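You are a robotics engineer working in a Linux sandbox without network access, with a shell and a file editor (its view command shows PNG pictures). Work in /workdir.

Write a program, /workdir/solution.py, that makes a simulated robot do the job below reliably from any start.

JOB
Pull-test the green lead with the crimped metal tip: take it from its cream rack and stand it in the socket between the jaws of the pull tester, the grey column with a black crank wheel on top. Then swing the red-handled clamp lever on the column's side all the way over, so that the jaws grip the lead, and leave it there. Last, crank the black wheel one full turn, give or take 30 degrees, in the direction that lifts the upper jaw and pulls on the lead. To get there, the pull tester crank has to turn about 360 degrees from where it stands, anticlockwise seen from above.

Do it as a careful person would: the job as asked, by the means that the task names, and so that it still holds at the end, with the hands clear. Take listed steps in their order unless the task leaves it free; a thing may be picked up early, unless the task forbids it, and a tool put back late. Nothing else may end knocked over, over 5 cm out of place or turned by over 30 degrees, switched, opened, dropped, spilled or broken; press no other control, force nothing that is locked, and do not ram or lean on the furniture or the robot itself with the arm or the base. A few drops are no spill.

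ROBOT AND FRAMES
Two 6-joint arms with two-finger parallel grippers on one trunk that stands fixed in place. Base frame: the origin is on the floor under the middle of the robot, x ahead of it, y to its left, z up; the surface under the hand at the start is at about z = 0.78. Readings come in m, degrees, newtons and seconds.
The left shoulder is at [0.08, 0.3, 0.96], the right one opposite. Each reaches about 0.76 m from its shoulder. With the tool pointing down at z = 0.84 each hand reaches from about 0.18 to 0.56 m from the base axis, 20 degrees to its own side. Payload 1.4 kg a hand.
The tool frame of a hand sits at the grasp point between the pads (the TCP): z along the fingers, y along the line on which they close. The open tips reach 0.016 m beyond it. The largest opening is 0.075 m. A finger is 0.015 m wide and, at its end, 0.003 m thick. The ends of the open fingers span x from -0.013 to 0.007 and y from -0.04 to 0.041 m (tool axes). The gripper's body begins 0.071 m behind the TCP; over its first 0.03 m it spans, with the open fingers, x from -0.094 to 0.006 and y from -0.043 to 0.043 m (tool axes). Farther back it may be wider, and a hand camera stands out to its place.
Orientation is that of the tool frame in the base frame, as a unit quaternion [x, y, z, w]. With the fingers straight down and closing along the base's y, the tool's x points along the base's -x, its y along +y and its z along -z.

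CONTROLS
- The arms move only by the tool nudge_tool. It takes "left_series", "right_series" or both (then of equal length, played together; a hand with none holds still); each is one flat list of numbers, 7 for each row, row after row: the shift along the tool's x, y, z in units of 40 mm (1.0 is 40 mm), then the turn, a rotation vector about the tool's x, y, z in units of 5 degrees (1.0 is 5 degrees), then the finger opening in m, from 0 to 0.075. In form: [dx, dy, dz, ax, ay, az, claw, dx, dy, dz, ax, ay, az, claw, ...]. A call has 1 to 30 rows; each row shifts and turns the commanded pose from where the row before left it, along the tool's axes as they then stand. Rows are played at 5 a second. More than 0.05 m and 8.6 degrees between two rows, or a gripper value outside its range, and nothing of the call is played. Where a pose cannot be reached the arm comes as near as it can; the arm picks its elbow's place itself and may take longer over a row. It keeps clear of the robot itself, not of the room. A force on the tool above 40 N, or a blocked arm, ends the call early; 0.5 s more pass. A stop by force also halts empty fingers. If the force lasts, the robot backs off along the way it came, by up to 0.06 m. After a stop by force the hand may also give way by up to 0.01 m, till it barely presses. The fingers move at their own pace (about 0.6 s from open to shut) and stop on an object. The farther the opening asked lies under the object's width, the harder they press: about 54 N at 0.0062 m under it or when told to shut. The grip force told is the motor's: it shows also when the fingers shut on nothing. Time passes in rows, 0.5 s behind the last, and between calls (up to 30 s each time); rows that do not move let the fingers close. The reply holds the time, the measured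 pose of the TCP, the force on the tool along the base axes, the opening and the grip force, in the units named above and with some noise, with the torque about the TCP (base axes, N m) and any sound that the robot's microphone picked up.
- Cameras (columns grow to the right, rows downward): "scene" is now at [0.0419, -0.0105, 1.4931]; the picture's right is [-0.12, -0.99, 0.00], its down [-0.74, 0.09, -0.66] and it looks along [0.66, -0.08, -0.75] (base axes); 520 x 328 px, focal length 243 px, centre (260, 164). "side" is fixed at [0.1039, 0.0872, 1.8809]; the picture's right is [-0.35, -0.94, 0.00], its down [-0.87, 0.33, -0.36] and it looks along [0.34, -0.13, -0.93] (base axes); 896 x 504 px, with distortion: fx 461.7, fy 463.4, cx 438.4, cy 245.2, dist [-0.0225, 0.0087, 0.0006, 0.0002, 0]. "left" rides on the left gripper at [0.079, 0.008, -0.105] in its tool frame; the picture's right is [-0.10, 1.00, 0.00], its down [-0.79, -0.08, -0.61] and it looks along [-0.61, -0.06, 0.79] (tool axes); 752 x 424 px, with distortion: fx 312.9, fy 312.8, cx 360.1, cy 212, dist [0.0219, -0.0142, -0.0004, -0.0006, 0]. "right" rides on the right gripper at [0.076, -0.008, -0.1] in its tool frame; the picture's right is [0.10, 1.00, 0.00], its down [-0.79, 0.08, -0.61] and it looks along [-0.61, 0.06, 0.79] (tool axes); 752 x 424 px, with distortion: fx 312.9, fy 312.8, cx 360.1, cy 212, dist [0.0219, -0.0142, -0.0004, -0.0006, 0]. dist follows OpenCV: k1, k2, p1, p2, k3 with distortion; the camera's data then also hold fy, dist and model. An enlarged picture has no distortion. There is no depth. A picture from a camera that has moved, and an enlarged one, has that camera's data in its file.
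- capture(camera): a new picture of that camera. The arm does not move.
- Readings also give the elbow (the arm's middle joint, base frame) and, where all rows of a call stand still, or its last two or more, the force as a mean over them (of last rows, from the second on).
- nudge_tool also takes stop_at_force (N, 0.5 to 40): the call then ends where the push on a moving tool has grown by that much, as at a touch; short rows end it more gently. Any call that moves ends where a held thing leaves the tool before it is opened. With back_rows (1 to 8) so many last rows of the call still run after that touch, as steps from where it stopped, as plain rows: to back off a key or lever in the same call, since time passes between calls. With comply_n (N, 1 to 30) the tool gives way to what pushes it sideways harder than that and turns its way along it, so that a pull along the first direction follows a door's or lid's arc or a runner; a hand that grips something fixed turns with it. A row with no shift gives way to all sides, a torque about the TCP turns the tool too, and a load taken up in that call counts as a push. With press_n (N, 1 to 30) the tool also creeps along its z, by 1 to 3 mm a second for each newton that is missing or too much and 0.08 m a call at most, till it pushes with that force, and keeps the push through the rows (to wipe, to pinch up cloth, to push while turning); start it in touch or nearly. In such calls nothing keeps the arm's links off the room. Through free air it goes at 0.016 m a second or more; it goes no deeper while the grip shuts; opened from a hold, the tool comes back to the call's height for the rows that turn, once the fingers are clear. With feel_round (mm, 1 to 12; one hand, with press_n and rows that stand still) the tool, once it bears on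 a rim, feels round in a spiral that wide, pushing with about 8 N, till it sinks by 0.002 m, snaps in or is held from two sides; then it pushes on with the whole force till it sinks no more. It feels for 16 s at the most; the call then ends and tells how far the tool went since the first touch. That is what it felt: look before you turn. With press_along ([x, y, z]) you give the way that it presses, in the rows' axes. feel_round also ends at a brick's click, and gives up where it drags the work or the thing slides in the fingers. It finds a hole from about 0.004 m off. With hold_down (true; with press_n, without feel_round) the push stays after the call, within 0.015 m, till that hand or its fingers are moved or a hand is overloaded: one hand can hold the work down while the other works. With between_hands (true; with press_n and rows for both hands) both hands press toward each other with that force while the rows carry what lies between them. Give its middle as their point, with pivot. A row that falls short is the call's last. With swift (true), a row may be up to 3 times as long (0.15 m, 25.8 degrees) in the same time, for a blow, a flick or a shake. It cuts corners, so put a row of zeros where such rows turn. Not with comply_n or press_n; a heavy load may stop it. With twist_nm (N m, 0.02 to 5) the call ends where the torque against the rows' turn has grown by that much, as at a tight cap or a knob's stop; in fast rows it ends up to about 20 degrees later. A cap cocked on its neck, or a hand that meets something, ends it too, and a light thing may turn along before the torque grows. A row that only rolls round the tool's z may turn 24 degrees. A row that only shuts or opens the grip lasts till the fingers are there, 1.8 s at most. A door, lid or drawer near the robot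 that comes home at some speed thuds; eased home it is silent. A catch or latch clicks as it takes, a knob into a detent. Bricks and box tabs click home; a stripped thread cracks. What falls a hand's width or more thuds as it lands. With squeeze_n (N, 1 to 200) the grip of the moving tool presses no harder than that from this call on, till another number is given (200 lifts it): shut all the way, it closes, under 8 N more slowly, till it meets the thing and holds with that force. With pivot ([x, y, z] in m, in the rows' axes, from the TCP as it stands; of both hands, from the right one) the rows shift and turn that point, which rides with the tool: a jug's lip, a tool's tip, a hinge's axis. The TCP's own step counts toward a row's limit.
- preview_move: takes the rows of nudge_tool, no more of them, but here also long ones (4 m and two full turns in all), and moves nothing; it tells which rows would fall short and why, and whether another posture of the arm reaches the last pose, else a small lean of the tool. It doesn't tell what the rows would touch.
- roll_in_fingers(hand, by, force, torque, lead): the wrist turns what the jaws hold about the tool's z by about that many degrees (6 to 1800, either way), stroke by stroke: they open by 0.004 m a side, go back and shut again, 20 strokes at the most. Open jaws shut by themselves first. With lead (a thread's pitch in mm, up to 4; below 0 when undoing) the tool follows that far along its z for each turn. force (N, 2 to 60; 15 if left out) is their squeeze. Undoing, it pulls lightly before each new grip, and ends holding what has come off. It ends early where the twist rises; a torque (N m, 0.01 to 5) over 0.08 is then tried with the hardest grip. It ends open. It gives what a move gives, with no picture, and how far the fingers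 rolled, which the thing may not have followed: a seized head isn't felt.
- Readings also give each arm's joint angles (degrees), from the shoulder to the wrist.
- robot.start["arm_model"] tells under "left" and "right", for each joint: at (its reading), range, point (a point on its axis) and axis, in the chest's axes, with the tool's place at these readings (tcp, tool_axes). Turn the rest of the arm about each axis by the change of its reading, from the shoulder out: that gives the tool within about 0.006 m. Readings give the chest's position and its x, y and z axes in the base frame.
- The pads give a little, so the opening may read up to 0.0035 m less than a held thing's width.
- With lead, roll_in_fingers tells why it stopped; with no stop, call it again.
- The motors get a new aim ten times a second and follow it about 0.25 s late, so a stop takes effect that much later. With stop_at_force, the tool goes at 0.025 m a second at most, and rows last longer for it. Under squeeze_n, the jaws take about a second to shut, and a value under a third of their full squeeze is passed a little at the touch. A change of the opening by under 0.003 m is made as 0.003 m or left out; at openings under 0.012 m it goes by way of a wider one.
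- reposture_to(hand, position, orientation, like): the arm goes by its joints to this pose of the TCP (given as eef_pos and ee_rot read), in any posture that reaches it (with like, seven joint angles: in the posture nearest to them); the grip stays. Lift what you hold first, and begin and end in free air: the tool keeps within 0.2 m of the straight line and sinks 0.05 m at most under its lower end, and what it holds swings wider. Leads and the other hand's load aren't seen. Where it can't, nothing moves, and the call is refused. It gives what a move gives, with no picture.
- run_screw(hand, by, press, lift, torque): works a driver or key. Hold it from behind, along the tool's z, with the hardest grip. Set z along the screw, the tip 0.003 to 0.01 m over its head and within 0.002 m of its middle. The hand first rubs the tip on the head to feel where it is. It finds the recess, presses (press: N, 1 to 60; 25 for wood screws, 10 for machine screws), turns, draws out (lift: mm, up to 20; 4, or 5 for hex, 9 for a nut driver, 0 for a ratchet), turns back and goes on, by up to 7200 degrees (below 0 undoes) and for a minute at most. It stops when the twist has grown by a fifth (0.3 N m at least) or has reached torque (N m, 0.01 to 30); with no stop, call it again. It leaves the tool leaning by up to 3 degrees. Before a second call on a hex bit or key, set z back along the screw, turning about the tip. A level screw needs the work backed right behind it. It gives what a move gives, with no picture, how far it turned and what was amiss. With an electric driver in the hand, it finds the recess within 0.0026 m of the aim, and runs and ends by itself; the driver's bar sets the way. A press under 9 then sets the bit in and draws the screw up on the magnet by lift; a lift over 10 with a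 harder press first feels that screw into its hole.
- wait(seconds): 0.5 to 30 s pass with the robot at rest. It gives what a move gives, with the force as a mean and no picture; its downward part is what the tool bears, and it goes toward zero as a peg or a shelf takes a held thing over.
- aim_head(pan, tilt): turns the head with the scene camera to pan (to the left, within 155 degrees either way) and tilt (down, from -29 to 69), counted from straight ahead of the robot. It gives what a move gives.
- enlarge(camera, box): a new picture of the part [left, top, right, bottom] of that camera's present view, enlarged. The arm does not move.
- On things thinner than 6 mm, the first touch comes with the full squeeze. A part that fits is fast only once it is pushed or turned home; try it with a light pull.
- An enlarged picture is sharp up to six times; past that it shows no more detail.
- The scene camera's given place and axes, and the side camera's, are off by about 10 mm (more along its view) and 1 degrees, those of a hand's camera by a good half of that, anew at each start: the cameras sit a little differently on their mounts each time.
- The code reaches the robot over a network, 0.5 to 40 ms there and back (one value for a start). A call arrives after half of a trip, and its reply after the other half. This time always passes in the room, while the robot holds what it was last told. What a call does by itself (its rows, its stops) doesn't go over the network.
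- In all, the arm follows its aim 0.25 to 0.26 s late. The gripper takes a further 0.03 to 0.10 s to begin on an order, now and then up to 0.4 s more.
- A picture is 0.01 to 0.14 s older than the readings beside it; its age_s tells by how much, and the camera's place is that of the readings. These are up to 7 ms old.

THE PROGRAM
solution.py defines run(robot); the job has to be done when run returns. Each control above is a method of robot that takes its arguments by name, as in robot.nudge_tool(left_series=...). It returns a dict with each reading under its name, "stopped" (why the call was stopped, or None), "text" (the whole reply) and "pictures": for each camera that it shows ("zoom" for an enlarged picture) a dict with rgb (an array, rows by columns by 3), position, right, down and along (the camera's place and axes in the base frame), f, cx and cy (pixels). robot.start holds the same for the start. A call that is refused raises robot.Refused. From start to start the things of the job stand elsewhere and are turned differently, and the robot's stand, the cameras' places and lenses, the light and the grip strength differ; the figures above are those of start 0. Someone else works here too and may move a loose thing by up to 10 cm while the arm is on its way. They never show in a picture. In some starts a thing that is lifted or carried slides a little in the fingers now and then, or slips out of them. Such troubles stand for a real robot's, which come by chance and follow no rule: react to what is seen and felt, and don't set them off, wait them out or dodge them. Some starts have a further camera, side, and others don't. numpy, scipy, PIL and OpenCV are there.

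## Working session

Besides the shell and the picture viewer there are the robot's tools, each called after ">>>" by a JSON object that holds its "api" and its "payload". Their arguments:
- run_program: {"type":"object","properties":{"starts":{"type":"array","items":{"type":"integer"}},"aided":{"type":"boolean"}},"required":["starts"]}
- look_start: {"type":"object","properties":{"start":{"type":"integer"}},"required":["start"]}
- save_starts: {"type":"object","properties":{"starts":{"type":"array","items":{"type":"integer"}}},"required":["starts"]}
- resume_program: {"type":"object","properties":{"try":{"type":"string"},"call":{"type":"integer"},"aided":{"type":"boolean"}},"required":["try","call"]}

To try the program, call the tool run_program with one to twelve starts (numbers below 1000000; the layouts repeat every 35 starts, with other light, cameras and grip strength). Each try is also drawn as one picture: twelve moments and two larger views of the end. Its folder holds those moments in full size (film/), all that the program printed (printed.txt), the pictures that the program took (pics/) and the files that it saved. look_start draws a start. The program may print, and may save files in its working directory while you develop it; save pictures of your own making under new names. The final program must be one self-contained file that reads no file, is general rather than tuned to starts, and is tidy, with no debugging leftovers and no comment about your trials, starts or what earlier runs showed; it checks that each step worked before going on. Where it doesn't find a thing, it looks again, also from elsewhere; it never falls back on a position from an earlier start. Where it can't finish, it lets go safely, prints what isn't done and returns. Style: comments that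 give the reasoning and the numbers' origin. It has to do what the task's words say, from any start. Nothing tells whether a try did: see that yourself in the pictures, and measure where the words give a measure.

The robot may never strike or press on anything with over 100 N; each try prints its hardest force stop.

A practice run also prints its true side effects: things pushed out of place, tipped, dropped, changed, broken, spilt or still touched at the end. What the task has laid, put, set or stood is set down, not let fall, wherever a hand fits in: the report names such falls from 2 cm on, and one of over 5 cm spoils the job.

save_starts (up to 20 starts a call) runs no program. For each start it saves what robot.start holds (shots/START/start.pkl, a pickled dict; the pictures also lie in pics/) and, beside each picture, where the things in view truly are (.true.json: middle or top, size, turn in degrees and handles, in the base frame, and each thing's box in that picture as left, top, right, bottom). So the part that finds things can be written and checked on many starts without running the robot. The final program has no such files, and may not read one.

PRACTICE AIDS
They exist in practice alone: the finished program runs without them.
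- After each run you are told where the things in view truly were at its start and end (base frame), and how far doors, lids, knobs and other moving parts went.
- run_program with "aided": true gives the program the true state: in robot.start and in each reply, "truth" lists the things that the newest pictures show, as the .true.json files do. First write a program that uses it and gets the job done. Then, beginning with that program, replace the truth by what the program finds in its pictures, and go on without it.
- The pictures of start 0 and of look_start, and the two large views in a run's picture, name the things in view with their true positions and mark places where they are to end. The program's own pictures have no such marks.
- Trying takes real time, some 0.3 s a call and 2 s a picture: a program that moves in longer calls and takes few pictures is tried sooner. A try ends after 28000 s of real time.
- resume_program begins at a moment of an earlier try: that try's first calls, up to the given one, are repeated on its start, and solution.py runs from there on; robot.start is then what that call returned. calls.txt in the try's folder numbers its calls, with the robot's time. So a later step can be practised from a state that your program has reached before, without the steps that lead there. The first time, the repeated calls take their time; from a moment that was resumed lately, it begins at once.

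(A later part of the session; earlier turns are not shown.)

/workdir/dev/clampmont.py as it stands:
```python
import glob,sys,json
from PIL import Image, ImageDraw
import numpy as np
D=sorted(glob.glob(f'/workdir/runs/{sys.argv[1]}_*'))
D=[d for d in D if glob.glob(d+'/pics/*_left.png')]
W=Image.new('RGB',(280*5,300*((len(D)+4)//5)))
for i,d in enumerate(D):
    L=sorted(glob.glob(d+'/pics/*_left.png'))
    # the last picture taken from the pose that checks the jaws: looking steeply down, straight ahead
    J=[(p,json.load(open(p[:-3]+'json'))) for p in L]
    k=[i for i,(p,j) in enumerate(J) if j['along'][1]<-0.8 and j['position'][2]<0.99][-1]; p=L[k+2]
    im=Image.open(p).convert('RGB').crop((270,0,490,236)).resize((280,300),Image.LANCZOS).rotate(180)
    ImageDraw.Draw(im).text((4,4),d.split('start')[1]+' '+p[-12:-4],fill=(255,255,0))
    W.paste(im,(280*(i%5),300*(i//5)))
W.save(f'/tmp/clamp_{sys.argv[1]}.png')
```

View /tmp/clamp_038.png

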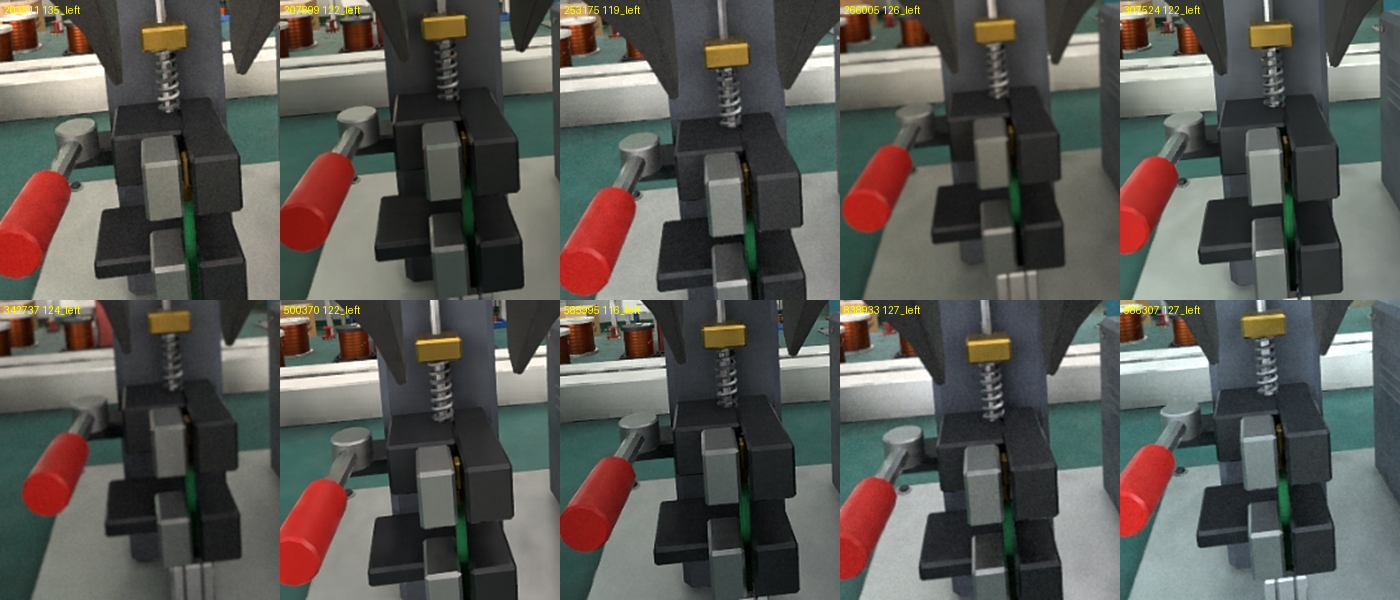

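>>> {"api": "run_program", "payload": {"starts": [642029,250362,153537,583893,662285,694235,525937,3544,893462,294538,30728,877006]}}

```text
start 642029: the program ran to its end; ended at 315 s after 213 calls; force stops 0; side effects: none; picture: runs/039_start642029/film.png
truly, at the start (base frame, m): crimped lead middle [0.28, 0.045, 0.847], turned -180.0 degrees; pull tester lead socket top [0.46, 0.02, 0.8], turned -90.0 degrees; pull tester clamp lever middle [0.491, 0.106, 0.91], turned to 0.0 degrees (shut 0.0, open 70.0); pull tester crank middle [0.555, 0.015, 1.032], turned to -0.0 degrees (shut 0.0, open 360.0); parts bin middle [0.28, -0.33, 0.802], turned -90.0 degrees; terminal reel middle [0.28, 0.22, 0.791], turned -1.0 degrees; crimping machine start button middle [0.421, 0.349, 0.843], slid to -0.0 (shut 0.0, open 0.004); bare lead middle [0.28, 0.42, 0.847], turned 0.0 degrees; pull tester zero button middle [0.421, -0.195, 0.843], slid to -0.0 (shut 0.0, open 0.004); pull tester power switch middle [0.418, -0.137, 0.84], turned to -0.0 degrees (shut 0.0, open 90.0); lead rack middle [0.28, 0.5, 0.804], turned -90.0 degrees; crimped lead middle [0.28, 0.085, 0.847], turned 180.0 degrees; sleeved lead middle [0.28, -0.52, 0.847], turned 0.0 degrees; crimped lead middle [0.28, -0.075, 0.847], turned 180.0 degrees; sleeved lead middle [0.28, -0.56, 0.847], turned 0.0 degrees; crimped lead middle [0.28, -0.035, 0.847], turned 180.0 degrees
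truly, at the end (base frame, m): crimped lead middle [0.457, 0.018, 0.863], turned 180.0 degrees; pull tester lead socket top [0.46, 0.02, 0.8], turned -90.0 degrees; pull tester clamp lever middle [0.463, 0.074, 0.91], turned to 70.0 degrees (shut 0.0, open 70.0); pull tester crank middle [0.555, 0.015, 1.032], turned to 359.9 degrees (shut 0.0, open 360.0); parts bin middle [0.28, -0.33, 0.802], turned -90.0 degrees; bare lead middle [0.28, 0.42, 0.847], turned 0.0 degrees; pull tester zero button middle [0.421, -0.195, 0.843], slid to -0.0 (shut 0.0, open 0.004); terminal reel middle [0.28, 0.22, 0.791], turned -1.0 degrees; crimping machine power switch middle [0.418, 0.407, 0.84], turned to -0.0 degrees (shut 0.0, open 90.0); pull tester power switch middle [0.418, -0.137, 0.84], turned to -0.0 degrees (shut 0.0, open 90.0); crimped lead middle [0.28, 0.085, 0.847], turned 180.0 degrees; bare lead middle [0.28, 0.5, 0.847], turned 0.0 degrees; sleeved lead middle [0.28, -0.52, 0.847], turned 0.0 degrees; crimped lead middle [0.28, -0.075, 0.847], turned 180.0 degrees; lead rack middle [0.28, 0.5, 0.804], turned -90.0 degrees; bare lead middle [0.28, 0.54, 0.847], turned 0.0 degrees
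truly, parts that move: pull tester clamp lever turns from 0 (shut) to 70 (open) degrees: 0 at the start, 0 to 70 on the way, 70 at the end; pull tester crank turns from 0 (shut) to 360 (open) degrees: -0 at the start, -0 to 359.9 on the way, 359.9 at the end; crimping machine start button slides from 0 (shut) to 4 (open) mm: -0 at the start, -0 to -0 on the way, -0 at the end; pull tester zero button slides from 0 (shut) to 4 (open) mm: -0 at the start, -0 to -0 on the way, -0 at the end; pull tester power switch turns from 0 (shut) to 90 (open) degrees: -0 at the start, -0 to -0 on the way, -0 at the end; pull tester upper jaw slides from 0 (shut) to 18 (open) mm: 0 at the start, 0 to 14.4 on the way, 14.4 at the end; pull tester lead nut slides from 0 (shut) to 40 (open) mm: -0 at the start, -0 to 10 on the way, 10 at the end; pull tester pulling head slides from 0 (shut) to 42 (open) mm: 0 at the start, 0 to 2.1 on the way, 1.7 at the end
Done: the lead is clamped in the tester, and the crank has made one turn.

start 250362: the program ran to its end; ended at 356 s after 236 calls; force stops 0; side effects: none; picture: runs/039_start250362/film.png
truly, at the start (base frame, m): crimped lead middle [0.393, -0.04, 0.847], turned -180.0 degrees; pull tester lead socket top [0.51, 0.02, 0.8], turned -90.0 degrees; pull tester clamp lever middle [0.541, 0.106, 0.91], turned to 0.0 degrees (shut 0.0, open 70.0); pull tester crank middle [0.605, 0.015, 1.032], turned to -0.0 degrees (shut 0.0, open 360.0); parts bin middle [0.33, -0.33, 0.802], turned -90.0 degrees; terminal reel middle [0.33, 0.22, 0.791], turned -1.0 degrees; bare lead middle [0.33, 0.42, 0.847], turned 0.0 degrees; crimped lead middle [0.393, -0.16, 0.847], turned 180.0 degrees; crimping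 machine start button middle [0.471, 0.349, 0.843], slid to -0.0 (shut 0.0, open 0.004); pull tester zero button middle [0.471, -0.195, 0.843], slid to -0.0 (shut 0.0, open 0.004); crimped lead middle [0.393, -0.12, 0.847], turned 180.0 degrees; bare lead middle [0.33, 0.5, 0.847], turned 0.0 degrees; lead rack middle [0.33, 0.5, 0.804], turned -90.0 degrees; sleeved lead middle [0.33, -0.52, 0.847], turned 0.0 degrees; pull tester power switch middle [0.468, -0.137, 0.84], turned to -0.0 degrees (shut 0.0, open 90.0); crimped lead middle [0.393, -0.08, 0.847], turned 180.0 degrees
truly, at the end (base frame, m): crimped lead middle [0.511, 0.018, 0.863], turned 180.0 degrees; pull tester lead socket top [0.51, 0.02, 0.8], turned -90.0 degrees; pull tester clamp lever middle [0.513, 0.074, 0.91], turned to 70.0 degrees (shut 0.0, open 70.0); pull tester crank middle [0.605, 0.015, 1.032], turned to 360.2 degrees (shut 0.0, open 360.0); parts bin middle [0.33, -0.33, 0.802], turned -90.0 degrees; terminal reel middle [0.33, 0.22, 0.791], turned -1.0 degrees; crimped lead middle [0.393, -0.16, 0.847], turned -180.0 degrees; pull tester zero button middle [0.471, -0.195, 0.843], slid to -0.0 (shut 0.0, open 0.004); crimped lead middle [0.393, -0.12, 0.847], turned -180.0 degrees; sleeved lead middle [0.33, -0.52, 0.847], turned 0.0 degrees; bare lead middle [0.33, 0.5, 0.847], turned 0.0 degrees; pull tester power switch middle [0.468, -0.137, 0.84], turned to -0.0 degrees (shut 0.0, open 90.0); crimped lead middle [0.393, -0.08, 0.847], turned -180.0 degrees; lead rack middle [0.33, 0.5, 0.804], turned -90.0 degrees; sleeved lead middle [0.33, -0.56, 0.847], turned 0.0 degrees; bare lead middle [0.33, 0.54, 0.847], turned 0.0 degrees
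truly, parts that move: pull tester clamp lever turns from 0 (shut) to 70 (open) degrees: 0 at the start, 0 to 70 on the way, 70 at the end; pull tester crank turns from 0 (shut) to 360 (open) degrees: -0 at the start, -0 to 360.2 on the way, 360.2 at the end; crimping machine start button slides from 0 (shut) to 4 (open) mm: -0 at the start, -0 to -0 on the way, -0 at the end; pull tester zero button slides from 0 (shut) to 4 (open) mm: -0 at the start, -0 to -0 on the way, -0 at the end; pull tester power switch turns from 0 (shut) to 90 (open) degrees: -0 at the start, -0 to -0 on the way, -0 at the end; pull tester upper jaw slides from 0 (shut) to 18 (open) mm: 0 at the start, 0 to 14.4 on the way, 14.4 at the end; pull tester lead nut slides from 0 (shut) to 40 (open) mm: -0 at the start, -0 to 10 on the way, 10 at the end; pull tester pulling head slides from 0 (shut) to 42 (open) mm: 0 at the start, 0 to 2 on the way, 1.6 at the end
Done: the lead is clamped in the tester, and the crank has made one turn.

start 153537: the simulator could not run this start; take another

start 583893: the program ran to its end; ended at 346 s after 240 calls; force stops 0; side effects: none; picture: runs/039_start583893/film.png
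truly, at the start (base frame, m): crimped lead middle [0.221, 0.01, 0.847], turned -180.0 degrees; pull tester lead socket top [0.46, 0.07, 0.8], turned -90.0 degrees; pull tester clamp lever middle [0.491, 0.156, 0.91], turned to 0.0 degrees (shut 0.0, open 70.0); pull tester crank middle [0.555, 0.065, 1.032], turned to -0.0 degrees (shut 0.0, open 360.0); terminal reel middle [0.28, 0.27, 0.791], turned -1.0 degrees; parts bin middle [0.28, -0.28, 0.802], turned -90.0 degrees; pull tester zero button middle [0.421, -0.145, 0.843], slid to -0.0 (shut 0.0, open 0.004); bare lead middle [0.28, 0.47, 0.847], turned 0.0 degrees; crimping machine power switch middle [0.418, 0.457, 0.84], turned to -0.0 degrees (shut 0.0, open 90.0); pull tester power switch middle [0.418, -0.087, 0.84], turned to -0.0 degrees (shut 0.0, open 90.0); bare lead middle [0.28, 0.55, 0.847], turned 0.0 degrees; pull tester upper jaw middle [0.461, 0.092, 0.907], slid to 0.0 (shut 0.0, open 0.018); pull tester lower jaw middle [0.461, 0.092, 0.859], slid to 0.0 (shut 0.0, open 0.018); crimped lead middle [0.221, -0.11, 0.847], turned 180.0 degrees; lead rack middle [0.28, 0.55, 0.804], turned -90.0 degrees; crimped lead middle [0.221, 0.05, 0.847], turned 180.0 degrees
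truly, at the end (base frame, m): crimped lead middle [0.46, 0.068, 0.863], turned 180.0 degrees; pull tester lead socket top [0.46, 0.07, 0.8], turned -90.0 degrees; pull tester clamp lever middle [0.463, 0.124, 0.91], turned to 70.0 degrees (shut 0.0, open 70.0); pull tester crank middle [0.555, 0.065, 1.032], turned to 364.0 degrees (shut 0.0, open 360.0); terminal reel middle [0.28, 0.27, 0.791], turned -1.0 degrees; pull tester zero button middle [0.421, -0.145, 0.843], slid to -0.0 (shut 0.0, open 0.004); parts bin middle [0.28, -0.28, 0.802], turned -90.0 degrees; sleeved lead middle [0.28, -0.47, 0.847], turned 0.0 degrees; pull tester power switch middle [0.418, -0.087, 0.84], turned to -0.0 degrees (shut 0.0, open 90.0); pull tester upper jaw middle [0.461, 0.078, 0.916], slid to 0.0144 (shut 0.0, open 0.018); sleeved lead middle [0.28, -0.51, 0.847], turned 0.0 degrees; pull tester lower jaw middle [0.461, 0.078, 0.859], slid to 0.0142 (shut 0.0, open 0.018); crimped lead middle [0.221, -0.11, 0.847], turned 180.0 degrees; pull tester lead nut middle [0.507, 0.07, 0.971], slid to 0.0101 (shut 0.0, open 0.04); pull tester pulling head middle [0.491, 0.069, 0.916], slid to 0.0012 (shut 0.0, open 0.042); crimped lead middle [0.221, 0.05, 0.847], turned 180.0 degrees
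truly, parts that move: pull tester clamp lever turns from 0 (shut) to 70 (open) degrees: 0 at the start, 0 to 70 on the way, 70 at the end; pull tester crank turns from 0 (shut) to 360 (open) degrees: -0 at the start, -0 to 364.1 on the way, 364 at the end; pull tester zero button slides from 0 (shut) to 4 (open) mm: -0 at the start, -0 to -0 on the way, -0 at the end; crimping machine power switch turns from 0 (shut) to 90 (open) degrees: -0 at the start, -0 to -0 on the way, -0 at the end; pull tester power switch turns from 0 (shut) to 90 (open) degrees: -0 at the start, -0 to -0 on the way, -0 at the end; pull tester upper jaw slides from 0 (shut) to 18 (open) mm: 0 at the start, 0 to 14.4 on the way, 14.4 at the end; pull tester lower jaw slides from 0 (shut) to 18 (open) mm: 0 at the start, 0 to 14.2 on the way, 14.2 at the end; pull tester lead nut slides from 0 (shut) to 40 (open) mm: -0 at the start, -0 to 10.1 on the way, 10.1 at the end
Done: the lead is clamped in the tester, and the crank has made one turn.

start 662285: the simulator could not run this start; take another

start 694235: the simulator could not run this start; take another

start 525937: the program ran to its end; ended at 366 s after 242 calls; force stops 0; side effects: none; picture: runs/039_start525937/film.png
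truly, at the start (base frame, m): pull tester lead socket top [0.56, 0.07, 0.8], turned -90.0 degrees; pull tester clamp lever middle [0.591, 0.156, 0.91], turned to 0.0 degrees (shut 0.0, open 70.0); pull tester crank middle [0.655, 0.065, 1.032], turned to -0.0 degrees (shut 0.0, open 360.0); parts bin middle [0.38, -0.28, 0.802], turned -90.0 degrees; terminal reel middle [0.38, 0.27, 0.791], turned -1.0 degrees; sleeved lead middle [0.38, -0.47, 0.847], turned 0.0 degrees; bare lead middle [0.38, 0.47, 0.847], turned 0.0 degrees; pull tester zero button middle [0.521, -0.145, 0.843], slid to -0.0 (shut 0.0, open 0.004); crimped lead middle [0.338, -0.11, 0.847], turned 180.0 degrees; crimping machine power switch middle [0.518, 0.457, 0.84], turned to -0.0 degrees (shut 0.0, open 90.0); sleeved lead middle [0.38, -0.51, 0.847], turned 0.0 degrees; pull tester power switch middle [0.518, -0.087, 0.84], turned to -0.0 degrees (shut 0.0, open 90.0); sleeved lead middle [0.38, -0.55, 0.847], turned 0.0 degrees; bare lead middle [0.38, 0.55, 0.847], turned 0.0 degrees; crimped lead middle [0.338, 0.05, 0.847], turned 180.0 degrees; lead rack middle [0.38, -0.55, 0.804], turned -90.0 degrees
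truly, at the end (base frame, m): crimped lead middle [0.557, 0.068, 0.863], turned 180.0 degrees; pull tester lead socket top [0.56, 0.07, 0.8], turned -90.0 degrees; pull tester clamp lever middle [0.563, 0.124, 0.91], turned to 70.0 degrees (shut 0.0, open 70.0); pull tester crank middle [0.655, 0.065, 1.032], turned to 362.4 degrees (shut 0.0, open 360.0); parts bin middle [0.38, -0.28, 0.802], turned -90.0 degrees; terminal reel middle [0.38, 0.27, 0.791], turned -1.0 degrees; crimped lead middle [0.338, -0.11, 0.847], turned -180.0 degrees; sleeved lead middle [0.38, -0.47, 0.847], turned 0.0 degrees; pull tester zero button middle [0.521, -0.145, 0.843], slid to -0.0 (shut 0.0, open 0.004); crimped lead middle [0.338, -0.07, 0.847], turned -180.0 degrees; sleeved lead middle [0.38, -0.51, 0.847], turned 0.0 degrees; bare lead middle [0.38, 0.55, 0.847], turned 0.0 degrees; pull tester power switch middle [0.518, -0.087, 0.84], turned to -0.0 degrees (shut 0.0, open 90.0); crimped lead middle [0.338, -0.03, 0.847], turned -180.0 degrees; crimped lead middle [0.338, 0.05, 0.847], turned -180.0 degrees; sleeved lead middle [0.38, -0.55, 0.847], turned 0.0 degrees
truly, parts that move: pull tester clamp lever turns from 0 (shut) to 70 (open) degrees: 0 at the start, 0 to 70 on the way, 70 at the end; pull tester crank turns from 0 (shut) to 360 (open) degrees: -0 at the start, -0 to 362.5 on the way, 362.4 at the end; pull tester zero button slides from 0 (shut) to 4 (open) mm: -0 at the start, -0 to -0 on the way, -0 at the end; crimping machine power switch turns from 0 (shut) to 90 (open) degrees: -0 at the start, -0 to -0 on the way, -0 at the end; pull tester power switch turns from 0 (shut) to 90 (open) degrees: -0 at the start, -0 to -0 on the way, -0 at the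 end; pull tester lead nut slides from 0 (shut) to 40 (open) mm: -0 at the start, -0 to 10.1 on the way, 10.1 at the end; pull tester upper jaw slides from 0 (shut) to 18 (open) mm: 0 at the start, 0 to 14.4 on the way, 14.4 at the end; pull tester pulling head slides from 0 (shut) to 42 (open) mm: 0 at the start, 0 to 1.8 on the way, 1.2 at the end
Done: the lead is clamped in the tester, and the crank has made one turn.

start 3544: the program ran to its end; ended at 363 s after 240 calls; force stops 0; side effects: none; picture: runs/039_start3544/film.png
truly, at the start (base frame, m): crimped lead middle [0.403, -0.04, 0.847], turned -180.0 degrees; pull tester lead socket top [0.51, 0.02, 0.8], turned -90.0 degrees; pull tester clamp lever middle [0.541, 0.106, 0.91], turned to 0.0 degrees (shut 0.0, open 70.0); pull tester crank middle [0.605, 0.015, 1.032], turned to -0.0 degrees (shut 0.0, open 360.0); parts bin middle [0.33, -0.33, 0.802], turned -90.0 degrees; terminal reel middle [0.33, 0.22, 0.791], turned -1.0 degrees; bare lead middle [0.33, 0.42, 0.847], turned 0.0 degrees; crimped lead middle [0.403, -0.16, 0.847], turned 180.0 degrees; crimping machine start button middle [0.471, 0.349, 0.843], slid to -0.0 (shut 0.0, open 0.004); pull tester zero button middle [0.471, -0.195, 0.843], slid to -0.0 (shut 0.0, open 0.004); bare lead middle [0.33, 0.5, 0.847], turned 0.0 degrees; crimped lead middle [0.403, -0.12, 0.847], turned 180.0 degrees; lead rack middle [0.33, 0.5, 0.804], turned -90.0 degrees; sleeved lead middle [0.33, -0.52, 0.847], turned 0.0 degrees; pull tester power switch middle [0.468, -0.137, 0.84], turned to -0.0 degrees (shut 0.0, open 90.0); crimped lead middle [0.403, -0.08, 0.847], turned 180.0 degrees
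truly, at the end (base frame, m): crimped lead middle [0.511, 0.018, 0.863], turned 180.0 degrees; pull tester lead socket top [0.51, 0.02, 0.8], turned -90.0 degrees; pull tester clamp lever middle [0.513, 0.074, 0.91], turned to 70.0 degrees (shut 0.0, open 70.0); pull tester crank middle [0.604, 0.015, 1.032], turned to 350.2 degrees (shut 0.0, open 360.0); parts bin middle [0.33, -0.33, 0.802], turned -90.0 degrees; bare lead middle [0.33, 0.42, 0.847], turned 0.0 degrees; terminal reel middle [0.33, 0.22, 0.791], turned -1.0 degrees; crimped lead middle [0.403, -0.16, 0.847], turned -180.0 degrees; pull tester zero button middle [0.471, -0.195, 0.843], slid to -0.0 (shut 0.0, open 0.004); crimped lead middle [0.403, -0.12, 0.847], turned -180.0 degrees; sleeved lead middle [0.33, -0.52, 0.847], turned 0.0 degrees; pull tester power switch middle [0.468, -0.137, 0.84], turned to -0.0 degrees (shut 0.0, open 90.0); bare lead middle [0.33, 0.5, 0.847], turned 0.0 degrees; crimped lead middle [0.403, -0.08, 0.847], turned -180.0 degrees; lead rack middle [0.33, 0.5, 0.804], turned -90.0 degrees; sleeved lead middle [0.33, -0.56, 0.847], turned 0.0 degrees
truly, parts that move: pull tester clamp lever turns from 0 (shut) to 70 (open) degrees: 0 at the start, 0 to 70 on the way, 70 at the end; pull tester crank turns from 0 (shut) to 360 (open) degrees: -0 at the start, -0 to 350.2 on the way, 350.2 at the end; crimping machine start button slides from 0 (shut) to 4 (open) mm: -0 at the start, -0 to -0 on the way, -0 at the end; pull tester zero button slides from 0 (shut) to 4 (open) mm: -0 at the start, -0 to -0 on the way, -0 at the end; pull tester power switch turns from 0 (shut) to 90 (open) degrees: -0 at the start, -0 to -0 on the way, -0 at the end; pull tester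 upper jaw slides from 0 (shut) to 18 (open) mm: 0 at the start, 0 to 14.4 on the way, 14.4 at the end; pull tester lead nut slides from 0 (shut) to 40 (open) mm: -0 at the start, -0 to 9.7 on the way, 9.7 at the end; pull tester pulling head slides from 0 (shut) to 42 (open) mm: 0 at the start, 0 to 2 on the way, 1.2 at the end
Done: the lead is clamped in the tester, and the crank has made one turn.

start 893462: the program ran to its end; ended at 353 s after 233 calls; force stops 0; side effects: none; picture: runs/039_start893462/film.png
truly, at the start (base frame, m): crimped lead middle [0.32, -0.09, 0.847], turned -180.0 degrees; pull tester lead socket top [0.46, -0.03, 0.8], turned -90.0 degrees; pull tester clamp lever middle [0.491, 0.056, 0.91], turned to 0.0 degrees (shut 0.0, open 70.0); pull tester crank middle [0.555, -0.035, 1.032], turned to -0.0 degrees (shut 0.0, open 360.0); bare lead middle [0.28, 0.37, 0.847], turned 0.0 degrees; crimped lead middle [0.32, -0.21, 0.847], turned 180.0 degrees; crimping machine start button middle [0.421, 0.299, 0.843], slid to -0.0 (shut 0.0, open 0.004); parts bin middle [0.28, -0.38, 0.802], turned -90.0 degrees; crimping machine power switch middle [0.418, 0.357, 0.84], turned to -0.0 degrees (shut 0.0, open 90.0); pull tester zero button middle [0.421, -0.245, 0.843], slid to -0.0 (shut 0.0, open 0.004); crimped lead middle [0.32, -0.17, 0.847], turned 180.0 degrees; bare lead middle [0.28, 0.45, 0.847], turned 0.0 degrees; terminal reel middle [0.28, 0.17, 0.791], turned -1.0 degrees; pull tester power switch middle [0.418, -0.187, 0.84], turned to -0.0 degrees (shut 0.0, open 90.0); lead rack middle [0.28, 0.45, 0.804], turned -90.0 degrees; crimped lead middle [0.32, -0.13, 0.847], turned 180.0 degrees
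truly, at the end (base frame, m): crimped lead middle [0.461, -0.032, 0.863], turned 180.0 degrees; pull tester lead socket top [0.46, -0.03, 0.8], turned -90.0 degrees; pull tester clamp lever middle [0.463, 0.024, 0.91], turned to 70.0 degrees (shut 0.0, open 70.0); pull tester crank middle [0.555, -0.035, 1.032], turned to 363.2 degrees (shut 0.0, open 360.0); bare lead middle [0.28, 0.37, 0.847], turned 0.0 degrees; crimped lead middle [0.32, -0.21, 0.847], turned 180.0 degrees; crimped lead middle [0.32, -0.17, 0.847], turned 180.0 degrees; pull tester zero button middle [0.421, -0.245, 0.843], slid to -0.0 (shut 0.0, open 0.004); crimping machine power switch middle [0.418, 0.357, 0.84], turned to -0.0 degrees (shut 0.0, open 90.0); bare lead middle [0.28, 0.45, 0.847], turned 0.0 degrees; parts bin middle [0.28, -0.38, 0.802], turned -90.0 degrees; pull tester power switch middle [0.418, -0.187, 0.84], turned to -0.0 degrees (shut 0.0, open 90.0); crimped lead middle [0.32, -0.13, 0.847], turned 180.0 degrees; terminal reel middle [0.28, 0.17, 0.791], turned -1.0 degrees; lead rack middle [0.28, 0.45, 0.804], turned -90.0 degrees; bare lead middle [0.28, 0.49, 0.847], turned 0.0 degrees
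truly, parts that move: pull tester clamp lever turns from 0 (shut) to 70 (open) degrees: 0 at the start, 0 to 70 on the way, 70 at the end; pull tester crank turns from 0 (shut) to 360 (open) degrees: -0 at the start, -0 to 363.2 on the way, 363.2 at the end; crimping machine start button slides from 0 (shut) to 4 (open) mm: -0 at the start, -0 to -0 on the way, -0 at the end; crimping machine power switch turns from 0 (shut) to 90 (open) degrees: -0 at the start, -0 to -0 on the way, -0 at the end; pull tester zero button slides from 0 (shut) to 4 (open) mm: -0 at the start, -0 to -0 on the way, -0 at the end; pull tester power switch turns from 0 (shut) to 90 (open) degrees: -0 at the start, -0 to -0 on the way, -0 at the end; pull tester upper jaw slides from 0 (shut) to 18 (open) mm: 0 at the start, 0 to 14.4 on the way, 14.4 at the end; pull tester lead nut slides from 0 (shut) to 40 (open) mm: -0 at the start, -0 to 10.1 on the way, 10.1 at the end
Done: the lead is clamped in the tester, and the crank has made one turn.

start 294538: the program ran to its end; ended at 353 s after 235 calls; force stops 0; side effects: none; picture: runs/039_start294538/film.png
truly, at the start (base frame, m): crimped lead middle [0.33, -0.053, 0.847], turned -180.0 degrees; pull tester lead socket top [0.51, -0.03, 0.8], turned -90.0 degrees; pull tester clamp lever middle [0.541, 0.056, 0.91], turned to 0.0 degrees (shut 0.0, open 70.0); pull tester crank middle [0.605, -0.035, 1.032], turned to -0.0 degrees (shut 0.0, open 360.0); bare lead middle [0.33, 0.37, 0.847], turned 0.0 degrees; parts bin middle [0.33, -0.38, 0.802], turned -90.0 degrees; crimped lead middle [0.33, -0.173, 0.847], turned 180.0 degrees; bare lead middle [0.33, 0.45, 0.847], turned 0.0 degrees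; terminal reel middle [0.33, 0.17, 0.791], turned -1.0 degrees; crimping machine start button middle [0.471, 0.299, 0.843], slid to -0.0 (shut 0.0, open 0.004); crimped lead middle [0.33, -0.133, 0.847], turned 180.0 degrees; lead rack middle [0.33, 0.45, 0.804], turned -90.0 degrees; crimping machine power switch middle [0.468, 0.357, 0.84], turned to -0.0 degrees (shut 0.0, open 90.0); pull tester zero button middle [0.471, -0.245, 0.843], slid to -0.0 (shut 0.0, open 0.004); bare lead middle [0.33, 0.49, 0.847], turned 0.0 degrees; pull tester power switch middle [0.468, -0.187, 0.84], turned to -0.0 degrees (shut 0.0, open 90.0)
truly, at the end (base frame, m): crimped lead middle [0.512, -0.032, 0.863], turned -180.0 degrees; pull tester lead socket top [0.51, -0.03, 0.8], turned -90.0 degrees; pull tester clamp lever middle [0.513, 0.024, 0.91], turned to 69.9 degrees (shut 0.0, open 70.0); pull tester crank middle [0.605, -0.035, 1.032], turned to 363.2 degrees (shut 0.0, open 360.0); bare lead middle [0.33, 0.37, 0.847], turned 0.0 degrees; crimped lead middle [0.33, -0.173, 0.847], turned 180.0 degrees; pull tester zero button middle [0.471, -0.245, 0.843], slid to -0.0 (shut 0.0, open 0.004); crimped lead middle [0.33, -0.133, 0.847], turned 180.0 degrees; parts bin middle [0.33, -0.38, 0.802], turned -90.0 degrees; crimping machine power switch middle [0.468, 0.357, 0.84], turned to -0.0 degrees (shut 0.0, open 90.0); pull tester power switch middle [0.468, -0.187, 0.84], turned to -0.0 degrees (shut 0.0, open 90.0); terminal reel middle [0.33, 0.17, 0.791], turned -1.0 degrees; crimped lead middle [0.33, -0.093, 0.847], turned 180.0 degrees; lead rack middle [0.33, 0.45, 0.804], turned -90.0 degrees; lead rack middle [0.33, -0.093, 0.804], turned 90.0 degrees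; bare lead middle [0.33, 0.53, 0.847], turned 0.0 degrees
truly, parts that move: pull tester clamp lever turns from 0 (shut) to 70 (open) degrees: 0 at the start, 0 to 70 on the way, 69.9 at the end; pull tester crank turns from 0 (shut) to 360 (open) degrees: -0 at the start, -0 to 363.3 on the way, 363.2 at the end; crimping machine start button slides from 0 (shut) to 4 (open) mm: -0 at the start, -0 to -0 on the way, -0 at the end; crimping machine power switch turns from 0 (shut) to 90 (open) degrees: -0 at the start, -0 to -0 on the way, -0 at the end; pull tester zero button slides from 0 (shut) to 4 (open) mm: -0 at the start, -0 to -0 on the way, -0 at the end; pull tester power switch turns from 0 (shut) to 90 (open) degrees: -0 at the start, -0 to -0 on the way, -0 at the end; pull tester upper jaw slides from 0 (shut) to 18 (open) mm: 0 at the start, 0 to 14.4 on the way, 14.4 at the end; pull tester lead nut slides from 0 (shut) to 40 (open) mm: -0 at the start, -0 to 10.1 on the way, 10.1 at the end
Done: the lead is clamped in the tester, and the crank has made one turn.

start 30728: the simulator could not run this start; take another

start 877006: the program ran to its end; ended at 351 s after 235 calls; force stops 0; side effects: none; picture: runs/039_start877006/film.png
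truly, at the start (base frame, m): crimped lead middle [0.428, 0.01, 0.847], turned -180.0 degrees; pull tester lead socket top [0.56, 0.07, 0.8], turned -90.0 degrees; pull tester clamp lever middle [0.591, 0.156, 0.91], turned to 0.0 degrees (shut 0.0, open 70.0); pull tester crank middle [0.655, 0.065, 1.032], turned to -0.0 degrees (shut 0.0, open 360.0); parts bin middle [0.38, -0.28, 0.802], turned -90.0 degrees; terminal reel middle [0.38, 0.27, 0.791], turned -1.0 degrees; sleeved lead middle [0.38, -0.47, 0.847], turned 0.0 degrees; bare lead middle [0.38, 0.47, 0.847], turned 0.0 degrees; crimped lead middle [0.428, -0.11, 0.847], turned 180.0 degrees; crimping machine power switch middle [0.518, 0.457, 0.84], turned to -0.0 degrees (shut 0.0, open 90.0); pull tester zero button middle [0.521, -0.145, 0.843], slid to -0.0 (shut 0.0, open 0.004); sleeved lead middle [0.38, -0.51, 0.847], turned 0.0 degrees; crimped lead middle [0.428, -0.07, 0.847], turned 180.0 degrees; sleeved lead middle [0.38, -0.55, 0.847], turned 0.0 degrees; pull tester power switch middle [0.518, -0.087, 0.84], turned to -0.0 degrees (shut 0.0, open 90.0); crimped lead middle [0.428, 0.05, 0.847], turned 180.0 degrees
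truly, at the end (base frame, m): crimped lead middle [0.559, 0.068, 0.863], turned 180.0 degrees; pull tester lead socket top [0.56, 0.07, 0.8], turned -90.0 degrees; pull tester clamp lever middle [0.563, 0.124, 0.91], turned to 70.0 degrees (shut 0.0, open 70.0); pull tester crank middle [0.655, 0.065, 1.032], turned to 362.7 degrees (shut 0.0, open 360.0); parts bin middle [0.38, -0.28, 0.802], turned -90.0 degrees; terminal reel middle [0.38, 0.27, 0.791], turned -1.0 degrees; bare lead middle [0.38, 0.47, 0.847], turned 0.0 degrees; crimped lead middle [0.428, -0.11, 0.847], turned -180.0 degrees; pull tester zero button middle [0.521, -0.145, 0.843], slid to -0.0 (shut 0.0, open 0.004); sleeved lead middle [0.38, -0.47, 0.847], turned 0.0 degrees; crimped lead middle [0.428, -0.07, 0.847], turned -180.0 degrees; pull tester power switch middle [0.518, -0.087, 0.84], turned to -0.0 degrees (shut 0.0, open 90.0); sleeved lead middle [0.38, -0.51, 0.847], turned 0.0 degrees; bare lead middle [0.38, 0.55, 0.847], turned 0.0 degrees; crimped lead middle [0.428, -0.03, 0.847], turned -180.0 degrees; pull tester upper jaw middle [0.561, 0.078, 0.916], slid to 0.0144 (shut 0.0, open 0.018)
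truly, parts that move: pull tester clamp lever turns from 0 (shut) to 70 (open) degrees: 0 at the start, 0 to 70 on the way, 70 at the end; pull tester crank turns from 0 (shut) to 360 (open) degrees: -0 at the start, -0 to 362.8 on the way, 362.7 at the end; crimping machine power switch turns from 0 (shut) to 90 (open) degrees: -0 at the start, -0 to -0 on the way, -0 at the end; pull tester zero button slides from 0 (shut) to 4 (open) mm: -0 at the start, -0 to -0 on the way, -0 at the end; pull tester power switch turns from 0 (shut) to 90 (open) degrees: -0 at the start, -0 to -0 on the way, -0 at the end; pull tester upper jaw slides from 0 (shut) to 18 (open) mm: 0 at the start, 0 to 14.4 on the way, 14.4 at the end; pull tester lead nut slides from 0 (shut) to 40 (open) mm: -0 at the start, -0 to 10.1 on the way, 10.1 at the end; pull tester pulling head slides from 0 (shut) to 42 (open) mm: 0 at the start, 0 to 2.1 on the way, 1.5 at the end
Done: the lead is clamped in the tester, and the crank has made one turn.
```

```bash
cd /workdir; python3 dev/clampmont.py 039; md5sum solution.py runs/038_*/solution.py runs/039_*/solution.py | awk '{print $1}' | sort | uniq -c; for d in runs/038_* runs/039_*; do echo -n "$(ls $d/pics/*_zoom.png | wc -l) "; done; echo
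```

```text
     19 bac0ec667b926ab7f2ce4811f4d0f120
8 6 6 6 6 6 6 6 6 6 6 6 6 6 6 6 6 6 
```

View /tmp/clamp_039.png

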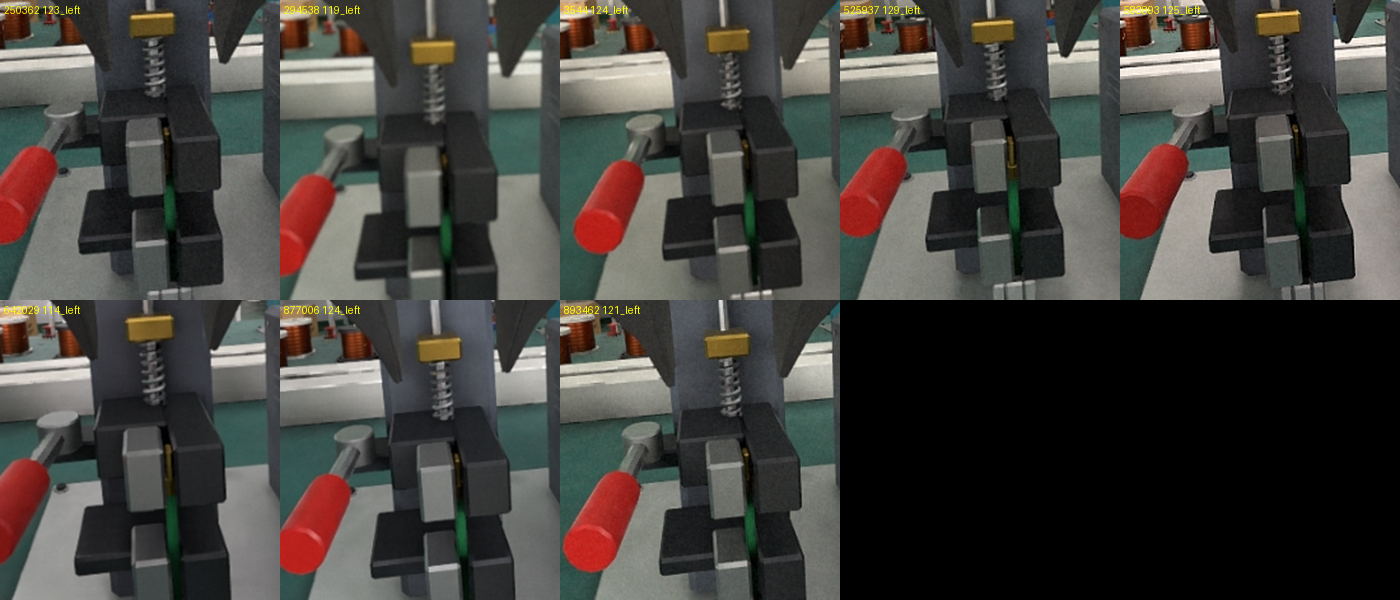

